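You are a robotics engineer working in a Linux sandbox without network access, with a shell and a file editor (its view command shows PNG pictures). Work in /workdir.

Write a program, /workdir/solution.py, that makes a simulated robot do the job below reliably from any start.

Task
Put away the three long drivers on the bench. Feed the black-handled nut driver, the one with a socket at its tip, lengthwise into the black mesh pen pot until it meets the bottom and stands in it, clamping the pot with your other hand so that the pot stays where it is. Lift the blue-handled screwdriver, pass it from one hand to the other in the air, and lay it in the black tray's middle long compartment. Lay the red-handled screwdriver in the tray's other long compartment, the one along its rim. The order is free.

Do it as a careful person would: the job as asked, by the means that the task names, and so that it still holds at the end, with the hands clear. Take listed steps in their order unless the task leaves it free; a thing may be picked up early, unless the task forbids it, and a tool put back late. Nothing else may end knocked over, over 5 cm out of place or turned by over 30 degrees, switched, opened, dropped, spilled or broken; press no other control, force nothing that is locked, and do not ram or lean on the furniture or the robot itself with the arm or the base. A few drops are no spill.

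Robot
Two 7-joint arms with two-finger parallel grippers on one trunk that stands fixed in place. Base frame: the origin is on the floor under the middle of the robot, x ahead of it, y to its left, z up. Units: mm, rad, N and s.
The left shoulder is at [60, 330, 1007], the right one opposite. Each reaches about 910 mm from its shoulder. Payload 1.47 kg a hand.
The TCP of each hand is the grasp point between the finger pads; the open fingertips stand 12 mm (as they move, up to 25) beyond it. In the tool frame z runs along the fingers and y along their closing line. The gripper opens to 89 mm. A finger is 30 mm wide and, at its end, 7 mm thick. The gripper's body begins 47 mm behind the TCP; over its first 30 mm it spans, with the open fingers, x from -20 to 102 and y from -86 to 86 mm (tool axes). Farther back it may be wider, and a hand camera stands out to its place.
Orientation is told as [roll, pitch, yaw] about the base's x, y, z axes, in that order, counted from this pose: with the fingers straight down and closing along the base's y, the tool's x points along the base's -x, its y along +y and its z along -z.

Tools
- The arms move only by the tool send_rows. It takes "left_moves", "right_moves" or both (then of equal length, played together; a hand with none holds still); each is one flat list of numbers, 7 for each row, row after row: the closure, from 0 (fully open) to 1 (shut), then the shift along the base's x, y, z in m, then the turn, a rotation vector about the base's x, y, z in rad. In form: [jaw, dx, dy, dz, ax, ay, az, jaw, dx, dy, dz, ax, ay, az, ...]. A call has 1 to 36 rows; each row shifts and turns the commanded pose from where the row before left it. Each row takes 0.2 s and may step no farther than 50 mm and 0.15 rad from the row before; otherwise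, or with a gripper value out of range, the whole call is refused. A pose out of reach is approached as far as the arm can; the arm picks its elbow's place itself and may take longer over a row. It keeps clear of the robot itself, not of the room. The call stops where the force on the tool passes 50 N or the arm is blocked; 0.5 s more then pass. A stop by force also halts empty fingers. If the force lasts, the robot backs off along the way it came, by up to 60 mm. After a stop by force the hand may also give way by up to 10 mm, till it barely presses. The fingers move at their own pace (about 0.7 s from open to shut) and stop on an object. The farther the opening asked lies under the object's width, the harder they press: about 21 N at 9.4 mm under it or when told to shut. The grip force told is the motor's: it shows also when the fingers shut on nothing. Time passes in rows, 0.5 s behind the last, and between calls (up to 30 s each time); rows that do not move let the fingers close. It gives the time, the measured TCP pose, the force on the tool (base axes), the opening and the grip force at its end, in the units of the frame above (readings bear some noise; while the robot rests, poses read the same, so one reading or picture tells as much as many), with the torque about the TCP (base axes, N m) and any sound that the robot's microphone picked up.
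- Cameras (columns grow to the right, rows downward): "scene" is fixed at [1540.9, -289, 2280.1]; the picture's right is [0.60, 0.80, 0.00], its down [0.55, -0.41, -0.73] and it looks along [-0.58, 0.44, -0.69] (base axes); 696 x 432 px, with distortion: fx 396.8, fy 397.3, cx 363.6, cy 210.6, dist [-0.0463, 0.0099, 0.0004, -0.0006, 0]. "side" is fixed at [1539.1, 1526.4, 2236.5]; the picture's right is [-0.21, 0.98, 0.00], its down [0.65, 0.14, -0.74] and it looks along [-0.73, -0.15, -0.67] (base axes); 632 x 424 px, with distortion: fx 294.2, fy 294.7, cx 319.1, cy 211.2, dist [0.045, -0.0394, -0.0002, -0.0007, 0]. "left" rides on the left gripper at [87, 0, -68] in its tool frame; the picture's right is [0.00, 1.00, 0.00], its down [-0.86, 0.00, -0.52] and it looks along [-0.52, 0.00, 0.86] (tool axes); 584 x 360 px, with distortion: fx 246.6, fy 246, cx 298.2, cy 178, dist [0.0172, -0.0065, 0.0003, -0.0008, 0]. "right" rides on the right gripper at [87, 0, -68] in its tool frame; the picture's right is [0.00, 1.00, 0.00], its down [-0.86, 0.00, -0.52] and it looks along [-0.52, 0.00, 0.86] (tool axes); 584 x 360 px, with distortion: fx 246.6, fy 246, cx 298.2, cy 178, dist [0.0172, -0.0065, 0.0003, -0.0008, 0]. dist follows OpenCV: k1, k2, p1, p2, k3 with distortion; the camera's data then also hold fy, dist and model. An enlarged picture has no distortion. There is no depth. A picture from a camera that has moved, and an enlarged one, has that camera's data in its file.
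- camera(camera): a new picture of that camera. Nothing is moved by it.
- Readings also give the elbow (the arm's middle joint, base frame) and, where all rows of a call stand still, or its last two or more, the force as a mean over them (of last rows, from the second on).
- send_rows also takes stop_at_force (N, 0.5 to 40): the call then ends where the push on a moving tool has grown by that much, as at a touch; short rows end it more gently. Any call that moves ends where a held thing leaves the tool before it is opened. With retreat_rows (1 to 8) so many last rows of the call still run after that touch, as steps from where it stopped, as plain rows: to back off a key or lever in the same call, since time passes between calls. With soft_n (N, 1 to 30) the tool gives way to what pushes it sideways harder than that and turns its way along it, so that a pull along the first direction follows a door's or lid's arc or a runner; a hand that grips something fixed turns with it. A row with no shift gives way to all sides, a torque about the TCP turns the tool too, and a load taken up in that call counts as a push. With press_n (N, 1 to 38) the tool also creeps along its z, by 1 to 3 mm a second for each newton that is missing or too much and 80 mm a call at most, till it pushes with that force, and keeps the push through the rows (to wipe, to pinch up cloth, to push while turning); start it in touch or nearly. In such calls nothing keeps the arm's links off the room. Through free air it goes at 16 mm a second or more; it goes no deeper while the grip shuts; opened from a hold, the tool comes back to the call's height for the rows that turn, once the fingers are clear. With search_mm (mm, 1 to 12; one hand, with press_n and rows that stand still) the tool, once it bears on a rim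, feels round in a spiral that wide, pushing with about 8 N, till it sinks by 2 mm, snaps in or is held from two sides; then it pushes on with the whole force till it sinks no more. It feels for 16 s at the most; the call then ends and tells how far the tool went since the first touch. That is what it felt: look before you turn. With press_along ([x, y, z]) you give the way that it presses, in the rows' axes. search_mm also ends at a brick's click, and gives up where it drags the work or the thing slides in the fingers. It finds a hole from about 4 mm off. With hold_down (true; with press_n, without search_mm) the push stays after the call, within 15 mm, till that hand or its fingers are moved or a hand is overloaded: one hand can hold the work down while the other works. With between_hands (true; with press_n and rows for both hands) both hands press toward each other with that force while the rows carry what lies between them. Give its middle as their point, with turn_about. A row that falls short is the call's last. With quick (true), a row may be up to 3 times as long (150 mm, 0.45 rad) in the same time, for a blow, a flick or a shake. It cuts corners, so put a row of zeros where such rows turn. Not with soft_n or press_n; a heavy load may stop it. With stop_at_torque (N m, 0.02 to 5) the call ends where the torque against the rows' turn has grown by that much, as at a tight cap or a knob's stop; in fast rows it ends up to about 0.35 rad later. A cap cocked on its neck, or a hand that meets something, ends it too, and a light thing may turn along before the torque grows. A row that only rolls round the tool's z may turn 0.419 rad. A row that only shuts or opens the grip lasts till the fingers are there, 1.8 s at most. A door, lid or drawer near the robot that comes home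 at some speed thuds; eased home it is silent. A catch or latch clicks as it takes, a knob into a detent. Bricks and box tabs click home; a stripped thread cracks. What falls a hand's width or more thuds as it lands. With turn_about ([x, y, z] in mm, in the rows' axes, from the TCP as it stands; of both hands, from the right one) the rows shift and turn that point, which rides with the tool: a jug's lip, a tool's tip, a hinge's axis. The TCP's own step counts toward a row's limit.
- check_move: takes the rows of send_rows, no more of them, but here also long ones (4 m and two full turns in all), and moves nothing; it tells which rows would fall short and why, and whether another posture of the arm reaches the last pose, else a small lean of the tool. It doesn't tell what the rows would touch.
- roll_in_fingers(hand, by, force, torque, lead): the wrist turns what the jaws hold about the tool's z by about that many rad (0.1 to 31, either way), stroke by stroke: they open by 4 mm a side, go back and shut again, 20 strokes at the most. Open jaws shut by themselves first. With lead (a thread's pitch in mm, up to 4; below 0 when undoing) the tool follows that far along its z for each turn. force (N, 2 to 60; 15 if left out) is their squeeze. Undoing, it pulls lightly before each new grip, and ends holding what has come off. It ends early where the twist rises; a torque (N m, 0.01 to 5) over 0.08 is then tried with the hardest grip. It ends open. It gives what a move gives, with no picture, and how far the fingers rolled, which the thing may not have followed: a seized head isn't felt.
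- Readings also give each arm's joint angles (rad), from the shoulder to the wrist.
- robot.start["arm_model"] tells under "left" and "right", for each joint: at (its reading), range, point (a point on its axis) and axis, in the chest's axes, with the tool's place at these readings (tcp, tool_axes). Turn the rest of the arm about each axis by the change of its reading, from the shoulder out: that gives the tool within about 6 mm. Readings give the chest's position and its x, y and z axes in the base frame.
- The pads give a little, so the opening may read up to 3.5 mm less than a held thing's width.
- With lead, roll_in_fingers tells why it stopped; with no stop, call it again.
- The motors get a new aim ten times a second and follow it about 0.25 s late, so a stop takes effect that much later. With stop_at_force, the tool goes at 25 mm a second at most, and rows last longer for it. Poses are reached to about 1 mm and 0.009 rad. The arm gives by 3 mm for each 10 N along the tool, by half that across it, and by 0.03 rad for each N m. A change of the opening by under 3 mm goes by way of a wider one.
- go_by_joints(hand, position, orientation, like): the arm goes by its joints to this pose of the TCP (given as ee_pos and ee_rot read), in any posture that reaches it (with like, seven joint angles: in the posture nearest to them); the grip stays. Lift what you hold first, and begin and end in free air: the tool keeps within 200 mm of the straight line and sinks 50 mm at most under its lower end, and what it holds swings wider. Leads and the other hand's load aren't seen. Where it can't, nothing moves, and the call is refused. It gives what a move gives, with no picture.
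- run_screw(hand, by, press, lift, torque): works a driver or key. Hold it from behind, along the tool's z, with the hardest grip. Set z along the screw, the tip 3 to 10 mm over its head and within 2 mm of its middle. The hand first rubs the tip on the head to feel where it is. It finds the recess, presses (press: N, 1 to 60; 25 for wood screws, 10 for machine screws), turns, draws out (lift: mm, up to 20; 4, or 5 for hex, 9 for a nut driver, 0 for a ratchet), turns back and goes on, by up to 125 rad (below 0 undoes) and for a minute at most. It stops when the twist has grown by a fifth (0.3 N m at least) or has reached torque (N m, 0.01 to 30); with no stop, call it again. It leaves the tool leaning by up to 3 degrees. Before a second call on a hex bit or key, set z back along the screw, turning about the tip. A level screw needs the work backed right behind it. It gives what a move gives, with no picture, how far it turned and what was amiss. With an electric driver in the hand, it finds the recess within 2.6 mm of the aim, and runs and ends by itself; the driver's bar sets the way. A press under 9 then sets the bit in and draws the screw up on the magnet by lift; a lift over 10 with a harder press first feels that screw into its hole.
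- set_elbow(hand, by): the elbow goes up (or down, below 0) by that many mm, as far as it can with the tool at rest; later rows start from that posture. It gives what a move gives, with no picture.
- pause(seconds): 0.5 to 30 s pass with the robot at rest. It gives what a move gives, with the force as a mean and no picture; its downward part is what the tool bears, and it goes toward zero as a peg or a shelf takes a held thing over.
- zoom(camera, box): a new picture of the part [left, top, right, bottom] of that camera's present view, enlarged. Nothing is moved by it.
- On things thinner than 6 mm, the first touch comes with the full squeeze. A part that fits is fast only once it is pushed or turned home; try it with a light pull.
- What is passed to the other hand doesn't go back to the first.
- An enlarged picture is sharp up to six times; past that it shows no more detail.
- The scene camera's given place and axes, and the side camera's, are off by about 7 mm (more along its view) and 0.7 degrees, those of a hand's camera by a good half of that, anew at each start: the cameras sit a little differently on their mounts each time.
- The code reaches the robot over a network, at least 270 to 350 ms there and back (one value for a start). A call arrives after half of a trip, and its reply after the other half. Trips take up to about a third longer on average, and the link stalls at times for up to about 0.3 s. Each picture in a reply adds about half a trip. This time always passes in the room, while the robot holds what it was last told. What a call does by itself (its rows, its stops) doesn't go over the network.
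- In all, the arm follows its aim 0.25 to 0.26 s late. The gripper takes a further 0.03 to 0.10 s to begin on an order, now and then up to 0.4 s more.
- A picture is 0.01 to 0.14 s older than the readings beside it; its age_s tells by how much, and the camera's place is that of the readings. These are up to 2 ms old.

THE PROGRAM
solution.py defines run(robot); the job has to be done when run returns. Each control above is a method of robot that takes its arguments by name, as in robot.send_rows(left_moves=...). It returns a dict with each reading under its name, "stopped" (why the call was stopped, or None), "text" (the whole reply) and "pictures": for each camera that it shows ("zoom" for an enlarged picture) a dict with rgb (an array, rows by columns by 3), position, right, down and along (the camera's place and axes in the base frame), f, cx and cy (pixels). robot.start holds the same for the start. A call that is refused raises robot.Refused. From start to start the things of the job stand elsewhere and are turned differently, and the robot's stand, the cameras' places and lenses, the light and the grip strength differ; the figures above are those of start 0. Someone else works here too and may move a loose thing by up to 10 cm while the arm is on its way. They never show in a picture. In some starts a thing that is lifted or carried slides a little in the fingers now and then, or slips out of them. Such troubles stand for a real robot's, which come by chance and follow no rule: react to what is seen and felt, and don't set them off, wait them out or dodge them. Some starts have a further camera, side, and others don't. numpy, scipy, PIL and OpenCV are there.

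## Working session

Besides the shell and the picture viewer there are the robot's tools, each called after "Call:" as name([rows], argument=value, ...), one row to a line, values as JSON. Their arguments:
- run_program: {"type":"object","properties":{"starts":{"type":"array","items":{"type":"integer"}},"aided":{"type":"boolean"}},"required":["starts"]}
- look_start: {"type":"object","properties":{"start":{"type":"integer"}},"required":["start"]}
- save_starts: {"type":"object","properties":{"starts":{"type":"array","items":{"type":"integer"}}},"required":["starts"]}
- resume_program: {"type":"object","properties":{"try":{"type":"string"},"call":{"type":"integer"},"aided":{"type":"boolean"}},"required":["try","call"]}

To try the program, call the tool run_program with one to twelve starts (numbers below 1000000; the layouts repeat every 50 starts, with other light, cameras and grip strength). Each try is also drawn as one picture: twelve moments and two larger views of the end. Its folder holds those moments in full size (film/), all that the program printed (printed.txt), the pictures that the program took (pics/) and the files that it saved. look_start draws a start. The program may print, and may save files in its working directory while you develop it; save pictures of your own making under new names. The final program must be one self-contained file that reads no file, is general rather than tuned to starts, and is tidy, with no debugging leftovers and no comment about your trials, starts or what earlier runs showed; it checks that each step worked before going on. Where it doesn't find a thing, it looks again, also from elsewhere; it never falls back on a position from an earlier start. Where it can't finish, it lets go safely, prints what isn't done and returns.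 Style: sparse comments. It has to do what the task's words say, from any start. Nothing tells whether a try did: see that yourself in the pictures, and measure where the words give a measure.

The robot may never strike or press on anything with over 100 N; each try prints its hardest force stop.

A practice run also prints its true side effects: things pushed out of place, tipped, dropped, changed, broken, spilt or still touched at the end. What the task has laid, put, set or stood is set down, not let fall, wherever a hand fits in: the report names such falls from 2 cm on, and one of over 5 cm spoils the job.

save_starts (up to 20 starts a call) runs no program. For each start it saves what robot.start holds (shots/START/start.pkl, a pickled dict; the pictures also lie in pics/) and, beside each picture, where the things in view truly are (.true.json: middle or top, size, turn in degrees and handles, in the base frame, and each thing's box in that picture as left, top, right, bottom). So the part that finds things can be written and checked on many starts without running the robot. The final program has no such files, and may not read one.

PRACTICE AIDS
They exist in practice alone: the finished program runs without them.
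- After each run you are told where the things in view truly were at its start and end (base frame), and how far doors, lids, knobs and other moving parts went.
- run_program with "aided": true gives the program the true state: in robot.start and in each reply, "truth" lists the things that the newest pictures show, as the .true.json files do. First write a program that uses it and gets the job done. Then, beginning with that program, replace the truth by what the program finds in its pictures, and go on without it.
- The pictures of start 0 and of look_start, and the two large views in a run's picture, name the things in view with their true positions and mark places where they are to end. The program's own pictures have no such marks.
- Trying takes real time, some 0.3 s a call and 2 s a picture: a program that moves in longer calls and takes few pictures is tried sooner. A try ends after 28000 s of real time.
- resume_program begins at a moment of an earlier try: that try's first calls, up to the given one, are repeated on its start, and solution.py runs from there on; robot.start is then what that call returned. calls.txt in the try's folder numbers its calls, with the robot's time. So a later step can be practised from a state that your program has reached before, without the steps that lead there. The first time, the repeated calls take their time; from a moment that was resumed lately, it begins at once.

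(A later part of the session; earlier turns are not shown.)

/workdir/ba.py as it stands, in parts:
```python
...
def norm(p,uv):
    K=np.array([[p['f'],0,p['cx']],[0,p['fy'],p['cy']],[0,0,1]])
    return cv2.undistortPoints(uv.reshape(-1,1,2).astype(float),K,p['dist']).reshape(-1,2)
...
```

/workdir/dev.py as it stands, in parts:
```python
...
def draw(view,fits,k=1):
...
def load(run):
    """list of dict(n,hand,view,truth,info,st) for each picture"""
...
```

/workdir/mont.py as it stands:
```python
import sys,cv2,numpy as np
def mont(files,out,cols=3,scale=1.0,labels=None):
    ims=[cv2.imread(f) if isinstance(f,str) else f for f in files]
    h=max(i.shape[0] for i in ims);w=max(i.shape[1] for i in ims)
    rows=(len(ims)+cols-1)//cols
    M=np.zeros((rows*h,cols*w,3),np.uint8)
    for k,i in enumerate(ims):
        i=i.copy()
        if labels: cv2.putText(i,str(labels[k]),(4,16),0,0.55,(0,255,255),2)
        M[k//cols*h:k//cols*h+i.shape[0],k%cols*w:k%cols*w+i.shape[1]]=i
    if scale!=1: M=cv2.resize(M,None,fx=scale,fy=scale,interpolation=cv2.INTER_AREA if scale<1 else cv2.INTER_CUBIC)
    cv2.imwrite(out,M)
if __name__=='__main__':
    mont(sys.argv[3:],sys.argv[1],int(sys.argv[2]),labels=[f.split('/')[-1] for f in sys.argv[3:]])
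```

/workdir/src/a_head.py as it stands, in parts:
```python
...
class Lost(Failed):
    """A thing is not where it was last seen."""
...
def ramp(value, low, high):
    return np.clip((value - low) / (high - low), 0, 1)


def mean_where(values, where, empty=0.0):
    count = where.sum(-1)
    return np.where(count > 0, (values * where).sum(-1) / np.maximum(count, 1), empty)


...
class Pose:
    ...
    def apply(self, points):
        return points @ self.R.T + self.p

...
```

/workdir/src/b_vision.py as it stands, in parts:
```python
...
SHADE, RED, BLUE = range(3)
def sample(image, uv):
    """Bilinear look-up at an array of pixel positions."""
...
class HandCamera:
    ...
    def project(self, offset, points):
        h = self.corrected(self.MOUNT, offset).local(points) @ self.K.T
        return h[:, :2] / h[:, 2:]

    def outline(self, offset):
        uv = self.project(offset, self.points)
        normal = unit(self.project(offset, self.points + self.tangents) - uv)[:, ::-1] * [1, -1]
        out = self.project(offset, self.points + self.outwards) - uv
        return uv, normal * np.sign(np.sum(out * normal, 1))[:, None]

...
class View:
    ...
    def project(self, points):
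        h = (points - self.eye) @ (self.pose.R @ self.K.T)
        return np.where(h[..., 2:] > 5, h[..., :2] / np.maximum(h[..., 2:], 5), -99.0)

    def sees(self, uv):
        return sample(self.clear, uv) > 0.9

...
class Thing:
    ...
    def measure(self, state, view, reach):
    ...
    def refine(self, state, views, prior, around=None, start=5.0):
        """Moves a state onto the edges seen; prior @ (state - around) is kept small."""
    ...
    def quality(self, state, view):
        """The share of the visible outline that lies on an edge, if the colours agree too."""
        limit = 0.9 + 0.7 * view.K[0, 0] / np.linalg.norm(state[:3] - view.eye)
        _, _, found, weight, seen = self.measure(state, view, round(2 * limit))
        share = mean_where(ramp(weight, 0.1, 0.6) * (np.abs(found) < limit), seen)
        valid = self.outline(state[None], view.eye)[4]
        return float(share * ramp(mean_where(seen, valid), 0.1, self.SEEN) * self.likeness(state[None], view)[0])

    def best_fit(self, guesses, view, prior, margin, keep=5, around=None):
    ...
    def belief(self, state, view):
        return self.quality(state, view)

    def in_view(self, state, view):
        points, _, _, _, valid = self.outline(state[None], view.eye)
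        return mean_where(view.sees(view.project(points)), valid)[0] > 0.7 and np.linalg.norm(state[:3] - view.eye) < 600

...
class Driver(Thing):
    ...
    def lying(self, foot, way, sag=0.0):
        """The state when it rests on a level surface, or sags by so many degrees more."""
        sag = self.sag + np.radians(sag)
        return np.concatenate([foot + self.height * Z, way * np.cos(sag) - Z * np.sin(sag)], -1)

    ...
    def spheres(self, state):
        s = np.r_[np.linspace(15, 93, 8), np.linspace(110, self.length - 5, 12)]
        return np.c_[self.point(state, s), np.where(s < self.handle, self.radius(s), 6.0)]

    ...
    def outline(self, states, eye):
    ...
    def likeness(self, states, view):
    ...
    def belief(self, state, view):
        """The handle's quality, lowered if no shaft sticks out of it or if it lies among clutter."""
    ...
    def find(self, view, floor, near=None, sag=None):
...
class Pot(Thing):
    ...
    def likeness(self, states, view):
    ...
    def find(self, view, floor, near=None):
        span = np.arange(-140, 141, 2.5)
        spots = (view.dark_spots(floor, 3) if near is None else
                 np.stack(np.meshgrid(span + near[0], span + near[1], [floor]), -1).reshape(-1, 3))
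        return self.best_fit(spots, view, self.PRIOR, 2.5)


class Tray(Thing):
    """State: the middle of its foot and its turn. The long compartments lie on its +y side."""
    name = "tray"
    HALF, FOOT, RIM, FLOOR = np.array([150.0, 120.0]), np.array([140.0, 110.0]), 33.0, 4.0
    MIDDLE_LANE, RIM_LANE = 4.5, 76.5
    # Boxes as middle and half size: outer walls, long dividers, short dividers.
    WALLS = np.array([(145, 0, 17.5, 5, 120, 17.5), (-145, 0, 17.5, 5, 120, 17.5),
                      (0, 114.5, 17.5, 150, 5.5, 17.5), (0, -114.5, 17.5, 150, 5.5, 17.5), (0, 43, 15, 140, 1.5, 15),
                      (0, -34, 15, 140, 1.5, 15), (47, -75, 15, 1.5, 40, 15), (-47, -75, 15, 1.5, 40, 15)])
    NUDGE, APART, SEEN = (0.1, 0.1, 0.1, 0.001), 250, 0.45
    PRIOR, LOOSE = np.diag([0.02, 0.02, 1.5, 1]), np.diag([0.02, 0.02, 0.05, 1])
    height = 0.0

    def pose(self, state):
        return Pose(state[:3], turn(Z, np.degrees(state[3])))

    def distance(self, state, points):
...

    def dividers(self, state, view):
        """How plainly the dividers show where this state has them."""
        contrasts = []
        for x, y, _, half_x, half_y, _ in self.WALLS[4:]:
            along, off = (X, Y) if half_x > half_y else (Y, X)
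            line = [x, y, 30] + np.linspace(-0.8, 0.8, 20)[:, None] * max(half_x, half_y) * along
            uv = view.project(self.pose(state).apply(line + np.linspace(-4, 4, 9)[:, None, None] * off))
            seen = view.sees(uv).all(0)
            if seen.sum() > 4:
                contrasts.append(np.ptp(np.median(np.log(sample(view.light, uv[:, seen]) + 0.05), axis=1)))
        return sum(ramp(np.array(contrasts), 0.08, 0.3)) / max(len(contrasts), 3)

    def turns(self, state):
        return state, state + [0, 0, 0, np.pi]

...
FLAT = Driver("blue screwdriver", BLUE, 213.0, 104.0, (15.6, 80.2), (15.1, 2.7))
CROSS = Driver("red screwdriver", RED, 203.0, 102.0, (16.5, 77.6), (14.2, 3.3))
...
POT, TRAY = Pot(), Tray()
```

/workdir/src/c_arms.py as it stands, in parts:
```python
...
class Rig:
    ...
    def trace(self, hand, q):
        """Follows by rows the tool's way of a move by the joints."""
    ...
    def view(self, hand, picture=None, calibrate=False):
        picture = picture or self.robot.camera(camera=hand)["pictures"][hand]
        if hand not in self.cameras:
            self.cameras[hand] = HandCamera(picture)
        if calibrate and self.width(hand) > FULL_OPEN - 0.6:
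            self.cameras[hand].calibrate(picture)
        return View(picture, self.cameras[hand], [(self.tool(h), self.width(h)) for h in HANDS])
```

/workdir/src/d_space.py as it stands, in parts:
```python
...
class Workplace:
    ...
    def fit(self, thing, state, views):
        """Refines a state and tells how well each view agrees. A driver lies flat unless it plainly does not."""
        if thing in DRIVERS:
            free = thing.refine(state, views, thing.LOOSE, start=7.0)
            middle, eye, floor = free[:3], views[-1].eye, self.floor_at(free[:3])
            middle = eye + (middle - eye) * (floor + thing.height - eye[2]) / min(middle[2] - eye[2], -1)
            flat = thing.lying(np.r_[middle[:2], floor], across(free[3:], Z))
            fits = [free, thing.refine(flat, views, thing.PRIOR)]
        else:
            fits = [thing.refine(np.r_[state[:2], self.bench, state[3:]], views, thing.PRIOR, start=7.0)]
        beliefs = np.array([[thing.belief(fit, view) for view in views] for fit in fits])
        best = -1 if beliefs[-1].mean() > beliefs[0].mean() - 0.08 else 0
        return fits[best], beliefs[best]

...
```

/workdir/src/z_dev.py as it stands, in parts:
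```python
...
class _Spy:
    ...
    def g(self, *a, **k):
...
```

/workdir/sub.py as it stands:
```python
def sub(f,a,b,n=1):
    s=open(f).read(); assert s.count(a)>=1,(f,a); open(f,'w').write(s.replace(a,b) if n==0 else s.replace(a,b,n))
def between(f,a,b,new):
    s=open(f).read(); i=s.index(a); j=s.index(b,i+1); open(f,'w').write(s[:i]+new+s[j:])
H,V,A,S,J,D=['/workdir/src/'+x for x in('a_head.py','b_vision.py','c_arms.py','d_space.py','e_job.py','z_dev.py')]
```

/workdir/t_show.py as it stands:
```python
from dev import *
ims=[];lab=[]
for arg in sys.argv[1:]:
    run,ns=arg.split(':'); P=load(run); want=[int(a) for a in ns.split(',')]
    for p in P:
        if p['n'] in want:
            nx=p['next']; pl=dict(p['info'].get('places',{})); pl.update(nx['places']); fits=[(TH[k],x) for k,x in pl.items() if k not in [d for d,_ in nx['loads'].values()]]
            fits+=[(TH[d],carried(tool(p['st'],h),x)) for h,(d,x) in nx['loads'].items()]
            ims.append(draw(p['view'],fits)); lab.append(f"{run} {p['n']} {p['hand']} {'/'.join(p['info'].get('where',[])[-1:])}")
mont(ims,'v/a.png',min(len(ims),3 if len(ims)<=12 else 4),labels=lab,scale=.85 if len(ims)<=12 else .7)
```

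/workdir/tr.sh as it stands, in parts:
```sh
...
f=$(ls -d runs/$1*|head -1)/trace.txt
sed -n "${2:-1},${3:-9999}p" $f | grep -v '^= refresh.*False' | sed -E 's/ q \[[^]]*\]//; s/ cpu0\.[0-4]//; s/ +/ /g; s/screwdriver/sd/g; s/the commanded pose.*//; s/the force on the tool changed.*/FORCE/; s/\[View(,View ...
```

```bash
cd /workdir && python - <<'E'
from sub import *
between(V,"    def dividers(self","    def turns(",'''    def profiles(self, state, view):
        """For each divider in view, the tray's axis that crosses it and the brightness along that, mm by mm."""
        for x, y, _, half_x, half_y, _ in self.WALLS[4:]:
            axis = int(half_x > half_y)
            line = [x, y, 30] + np.linspace(-0.8, 0.8, 20)[:, None] * max(half_x, half_y) * (Y, X)[axis]
            uv = view.project(self.pose(state).apply(line + np.arange(-15, 16)[:, None, None] * (X, Y)[axis]))
            seen = view.sees(uv).all(0)
            if seen.sum() > 4:
                yield axis, np.median(np.log(sample(view.light, uv[:, seen]) + 0.05), axis=1)

    def dividers(self, state, view):
        """How plainly the dividers show where this state has them."""
        contrasts = np.array([np.ptp(profile[9:-9]) for _, profile in self.profiles(state, view)])
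        return ramp(contrasts, 0.08, 0.3).sum() / max(len(contrasts), 3)

    def align(self, state, view):
        """Shifts a state onto the light top edges of the dividers, which show even from close by."""
        ridges = np.zeros((2, 23))
        for axis, profile in self.profiles(state, view):
            ridges[axis] += np.maximum(profile[4:-4] - np.maximum(profile[:-8], profile[8:]), 0)
        if ridges.max(1).min() < 0.11:
            raise Lost(self)
        return np.r_[self.pose(state).apply(np.r_[ridges.argmax(1) - 11, 0]), state[3]]

''')
sub(V,"(0, 43, 15, 140, 1.5, 15),\n                      (0, -34, 15, 140, 1.5, 15)","(0, 43.5, 15, 140, 1.5, 15),\n                      (0, -35, 15, 140, 1.5, 15)")
sub(V,"""        _, _, found, weight, seen = self.measure(state, view, round(2 * limit))
        share = mean_where(ramp(weight, 0.1, 0.6) * (np.abs(found) < limit), seen)
        valid = self.outline(state[None], view.eye)[4]
        return float(share * ramp(mean_where(seen, valid), 0.1, self.SEEN) * self.likeness(state[None], view)[0])
""","""        uv, normal, found, weight, seen = self.measure(state, view, round(2 * limit))
        _, _, _, channel, valid = self.outline(state[None], view.eye)
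        if channel.any():
            seen &= (channel != SHADE) | (sample(view.colours, uv + 3 * limit * normal)[:, SHADE] < 0.6)
        share = mean_where(ramp(weight, 0.1, 0.6) * (np.abs(found) < limit), seen)
        return float(share * ramp(mean_where(seen, valid[0]), 0.1, self.SEEN) * self.likeness(state[None], view)[0])
""")
sub(S,"""            fits = [free, thing.refine(flat, views, thing.PRIOR)]
""","""            sunk = (thing.spheres(free) @ [0, 0, 1, -1]).min() < floor - 6
            fits = [free] * (not sunk) + [thing.refine(flat, views, thing.PRIOR)]
""")
E
cat > t_x.py <<'E'
from dev import *
for s in (1,2,4,5,6):
    P=load(f'014_start{s}'); w=[]; al=[]; bs={CROSS:[],FLAT:[]}
    for p in P[:110]:
        v=p['view']; g=v.rgb.mean(2)
        if p['hand']=='right': w.append(int(np.median(g[g>=np.percentile(g,75)])))
        if TRAY not in p['truth']: continue
        T=p['truth'][TRAY]
        if 'lay' in p['info'].get('where',[]) and abs(v.eye[0]-T[0])<130:
            try: al.append('%d,%d'%tuple((TRAY.align(T+[6,2,0,0],v)-T)[:2]))
            except Lost: al.append(f"LOST{p['n']}")
        for d in bs:
            if d in p['truth'] and d.name not in [x for x,_ in p['info'].get('loads',{}).values()] and p['truth'][d][1]<T[1]+110 and p['truth'][d][2]<775:
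                t=p['truth'][d]; st=d.lying(np.r_[t[:2],754],t[3:])
                if not d.in_view(st,v): continue
                f,b=d.find(v,754.,st)
                bs[d].append('%d:%.2f%s'%(p['n'],b,'' if f is not None and np.linalg.norm(f[:2]-st[:2])<9 else '!'))
    print(s,'white',w[:40]); print('  align',' '.join(al)); print('  red',' '.join(bs[CROSS])); print('  blue',' '.join(bs[FLAT]))
E
python t_x.py
```

```text
1 white [178, 179, 177, 169, 177, 177, 194, 189, 190, 186, 210, 183, 162, 179, 157, 170, 148, 195, 193, 198, 203, 183, 177, 187, 187]
  align 0,-1 1,-1 -1,1 -2,1 0,0 0,0 -1,1 -2,1
  red 27:0.45 54:0.62 56:0.41 64:0.58 66:0.48 107:0.99 110:0.37 113:0.89 116:0.56 119:0.57
  blue 74:0.78 107:0.96 110:0.79 113:0.94 116:0.63 119:0.63
2 white [178, 147, 162, 165, 168, 169, 181, 152, 156, 158, 159, 164, 162, 170, 181, 160, 154, 163, 173, 177, 162, 180, 160, 170, 158, 181, 164, 145, 124, 182, 156, 161, 121, 179, 164, 144, 122, 185, 172]
  align -1,0 -1,0 -2,-1 -1,0 -1,0 -2,0 -1,0 -1,0 -1,0 0,0 -1,1 -2,0
  red 19:0.99 22:0.81 24:0.84 47:0.78 50:0.63 53:0.75 78:0.73 81:0.66 84:0.78 109:0.78 112:0.60 115:0.80 132:0.00! 135:0.00! 153:0.62 165:0.61 174:0.60 182:0.58
  blue 182:0.97
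4 white [201, 197, 206, 205, 209, 210, 220, 219, 224, 215, 214, 210, 207, 203, 212, 196, 153, 202, 207, 191, 199, 192, 231, 198]
  align -1,0 -2,-1 -1,-1 -2,0 -2,0
  red 43:0.94 46:0.94 60:0.00! 83:0.83 87:0.00! 93:0.00! 119:1.00 121:0.86 126:0.83
  blue 83:0.63 116:0.90 126:0.63
5 white [173, 188, 178, 178, 168, 186, 183, 188, 190, 173, 177, 169, 187, 201, 180, 191, 173, 192, 189, 188, 192, 192, 187, 176, 186, 184, 191, 188, 186, 169, 183, 192, 168, 187, 161, 179, 168, 130, 145, 173]
  align 1,-1 0,-2 1,-1 -1,-2 0,-1 -1,-2 1,-1 0,-2 1,-1 -1,-2 1,-1 0,-2 1,-1 0,-2 0,-1 -1,-1 LOST192 0,0 -1,-1 LOST199
  red 101:0.93 105:0.86 107:0.53
  blue 207:0.71 252:1.00 255:0.86 265:0.94 279:0.49 283:0.98 286:0.88 296:0.94 310:0.49 314:0.95 317:0.86 327:0.94 341:0.49 345:0.95 348:0.85 358:0.94 372:0.49 376:0.98 379:0.84 389:0.94
6 white [197, 212, 195, 199, 200, 180, 181, 187, 190, 218, 202, 201, 215, 207, 205, 187, 159, 219, 184, 194, 199, 199]
  align 0,-1 -1,-2 0,-1 -1,-2 0,-1 -1,-1
  red 55:0.47 65:0.85 68:0.90 117:0.57 130:0.51 152:0.61
  blue 117:0.63 152:0.63
```

```bash
cd /workdir && cat > t_x.py <<'E'
from dev import *
ims=[];lab=[]
for s,ns in ((1,(27,)),(6,(55,117)),(2,(132,)),(4,(60,)),(5,(192,))):
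    for p in load(f'014_start{s}'):
        if p['n'] in ns:
            v=p['view']; fits=[(TRAY,p['truth'][TRAY])]
            if CROSS in p['truth']:
                t=p['truth'][CROSS]; st=CROSS.lying(np.r_[t[:2],754],t[3:]); f=CROSS.refine(st,[v],CROSS.PRIOR)
                print(s,p['n'],f-st,CROSS.likeness(f[None],v),CROSS.quality(f,v),CROSS.belief(f,v)); fits.append((CROSS,f))
            ims.append(draw(v,fits)); lab.append(f"{s} {p['n']}")
mont(ims,'v/a.png',3,labels=lab)
E
python t_x.py
```

```text
1 27 [-0.39  1.71  0.03 -0.    0.    0.  ] [1.] 0.6755149023873467 0.4459776788949967
6 55 [ 1.74 -4.89 -0.02 -0.   -0.06 -0.  ] [0.9] 0.41717100633356796 0.41430806318918867
6 117 [ 0.94  0.41  0.02  0.    0.   -0.  ] [1.] 0.8816306855943468 0.5730599284172059
2 132 [17.77 19.21 -0.01  0.01  0.08 -0.  ] [0.] 0.0 0.0
4 60 [  1.84 -12.17   0.01   0.01  -0.18   0.  ] [0.76] 0.35988731969991317 0.28790985575993056
5 192 [ 0.  0.  0.  0. -0.  0.] [0.] 0.0 0.0
```

View /workdir/v/a.png

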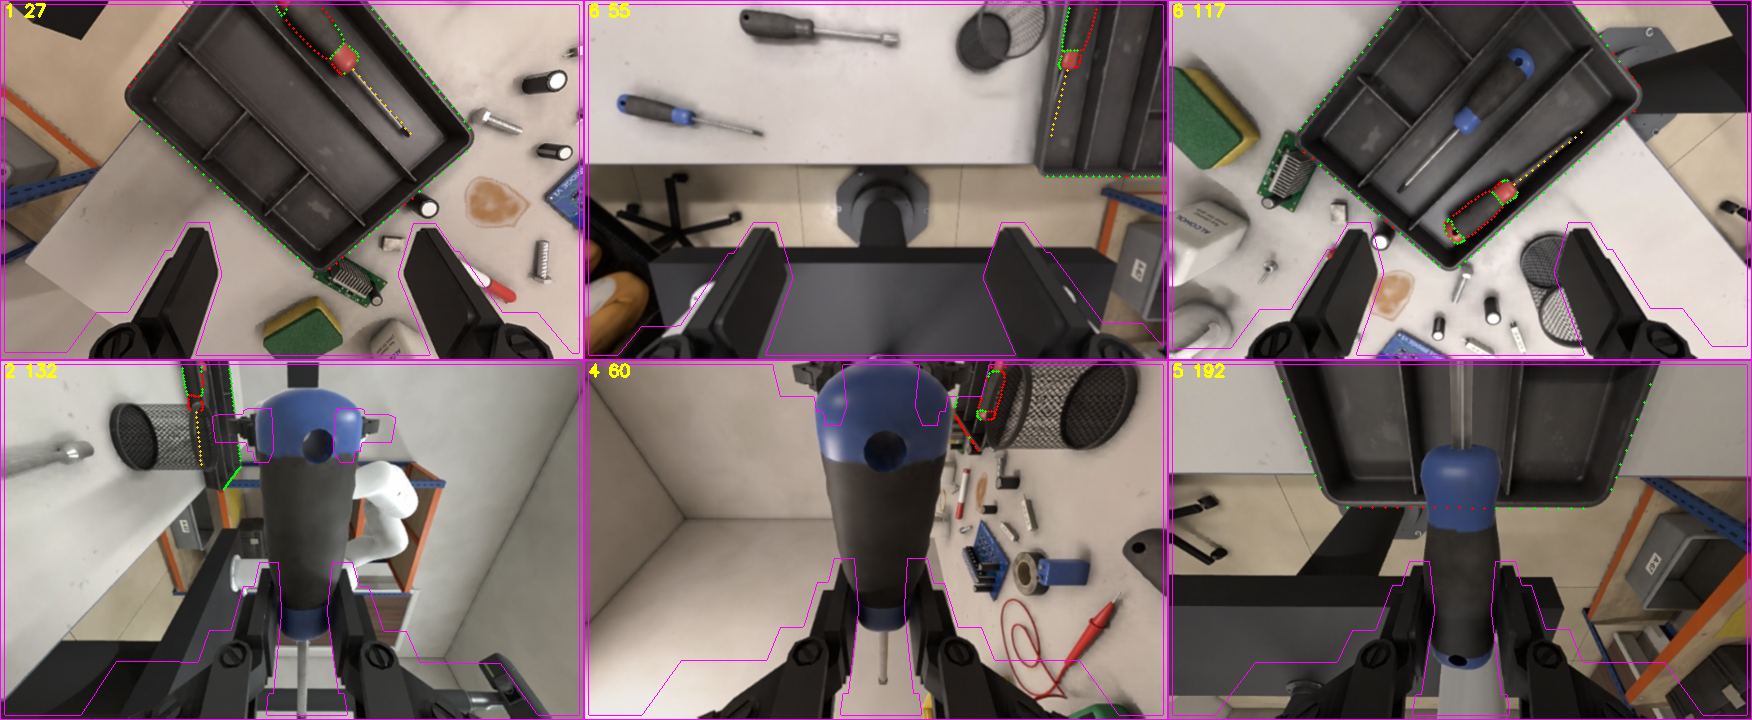

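```bash
cd /workdir && cat > t_load.py <<'E'
import re,glob,sys
for f in sorted(sum([glob.glob(f'runs/{a}*/trace.txt') for a in sys.argv[1:]],[])):
    out=[];w=''
    for l in open(f):
        if l.startswith('> pick') : out.append('\n   '+l[7:10])
        if l.startswith('> hand_over'): out.append('H')
        if l.startswith('> lay') or l.startswith('> feed'): out.append('L')
        m=re.match(r'= check_load\((\w).*-> (\S+) \[(.*)\]',l)
        if m:
            x=[float(a) for a in m.group(3).split()]
            out.append('?' if m.group(2)=='0.00' else f"{m.group(1)}{x[0]:.0f},{x[2]:.0f},{57*x[5]:.0f}")
    print(f.split('/')[1],' '.join(out)[:900])
E
python t_load.py 014_start1 014_start2 014_start4 014_start6
```

```text
014_start1 
   red r38,25,-11 L r38,24,-11 r38,24,-11 
   blu ? H ? ? r21,13,-2 L r19,14,-2 r20,13,-2 r20,12,-2 r19,12,-1 r19,13,-1 r20,13,-2 
   nut l20,13,-4 L l19,12,-3 l20,12,-2
014_start2 
   red r38,15,1 L 
   red r37,14,-0 L r37,13,1 r36,14,-1 L 
   red 
   red 
   red 
   red 
   red 
   red 
   blu l37,15,1 H l37,14,-0 l37,14,0 r21,13,-2 L r20,13,-2 r20,14,-2 r21,14,-1 r20,15,-1 r20,14,-2 r20,13,-2 L r21,14,-1 r20,14,-2 r20,13,-2 r20,13,-2 r21,13,-2 
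   nut 
   nut 
   nut
014_start4 
   red 
   red r34,20,-3 L r37,18,-2 r37,17,-2 L 
   red 
   red 
   red 
   red 
   red 
   red 
   red 
   red 
   red 
   red 
   blu l38,9,12 H l39,7,13 l39,7,12 r19,13,-0 L r21,13,3 r20,13,4 
   nut l20,14,-1 L l21,15,-2 l21,15,-2 
   red 
   red 
   red 
   red 
   red 
   red 
   red 
   red 
   red 
   red 
   red 
   red 
   red 
   red 
   red 
   red 
   red 
   red 
   red 
   red 
   red 
   red 
   red 
   red 
   red 
   red 
   red 
   red 
   red 
   red 
   red
014_start6 
   red r37,13,1 L r37,14,-0 r38,14,0 L r37,14,0 r38,14,0 
   red 
   red 
   red 
   red 
   red 
   red 
   red 
   red 
   red 
   red 
   red 
   blu 
   blu l38,13,1 H l37,12,2 l37,12,1 r21,12,-1 L r21,14,2 r21,13,2 
   nut l19,12,-1 L l20,12,-2 l20,12,-2 
   red 
   red 
   red 
   red 
   red 
   red 
   red 
   red 
   red 
   red 
   red 
   red 
   red 
   red 
   red 
   red 
   red 
   red 
   red 
   red 
   red 
   red 
   red 
   red 
   red 
   red 
   red 
   red 
   red 
   red 
   red 
   red
```

```bash
cd /workdir && python - <<'E'
s=open('t_load.py').read()
s=s.replace("print(f.split('/')[1],' '.join(out)[:900])","print(f.split('/')[1],re.sub(r'(\\n   \\w+ ?)+(?=\\n|$)','',' '.join(out))[:900])")
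open('t_load.py','w').write(s)
E
grep -E "camera|check_load|plan_pick" runs/014_start1/trace.txt | sed -n 3,24p | cut -c1-130 | tr '\n' ' ' | sed -E 's/ +/ /g; s/screwdriver//g'| cut -c1-1300; python t_show.py 014_start1:15,37,41,42,44,45 014_start4:27,56,60
```

```text
= plan_pick(red ,{'right': 0},[89.00,33.00,55.00]) -> [right,[89.00,-1,-12,0,40.35],[ 0.72 0.02 0.21 2.18 -0.19 1.1 8 camera right 10 camera right 14 camera right = check_load(right,[View]) -> 1.50 [37.81 0. 25.19 -0.98 -0. -0.2 ] cpu0.1 17 camera right = check_load(right,[View]) -> 1.39 [38.47 0. 24.26 -0.98 -0. -0.2 ] cpu0.1 19 camera right = check_load(right,[View]) -> 0.39 [38.26 0. 24.31 -0.98 -0. -0.2 ] cpu0.1 27 camera right = plan_pick(blue ,{'left': 0},[89.00,33.00]) -> [left,[89.00,1,24,0,40.00],[ 0.17 0.09 0.05 2.13 -0.21 1.35 -0.36]] 31 camera left 33 camera left 37 camera left = check_load(left,[View]) -> 0.00 [-35.2 0.63 35. 0.91 0. -0.4 ] cpu0.1 41 camera left 42 camera right = check_load(left,[View,View]) -> 0.00 [-35.2 0.63 35. 0.91 0. -0.4 ] cpu0.1 44 camera left 45 camera right = check_load(left,[View,View]) -> 0.00 [-35.2 0.63 35. 0.91 0. -0.4 ] cpu0.1 51 camera right 
```

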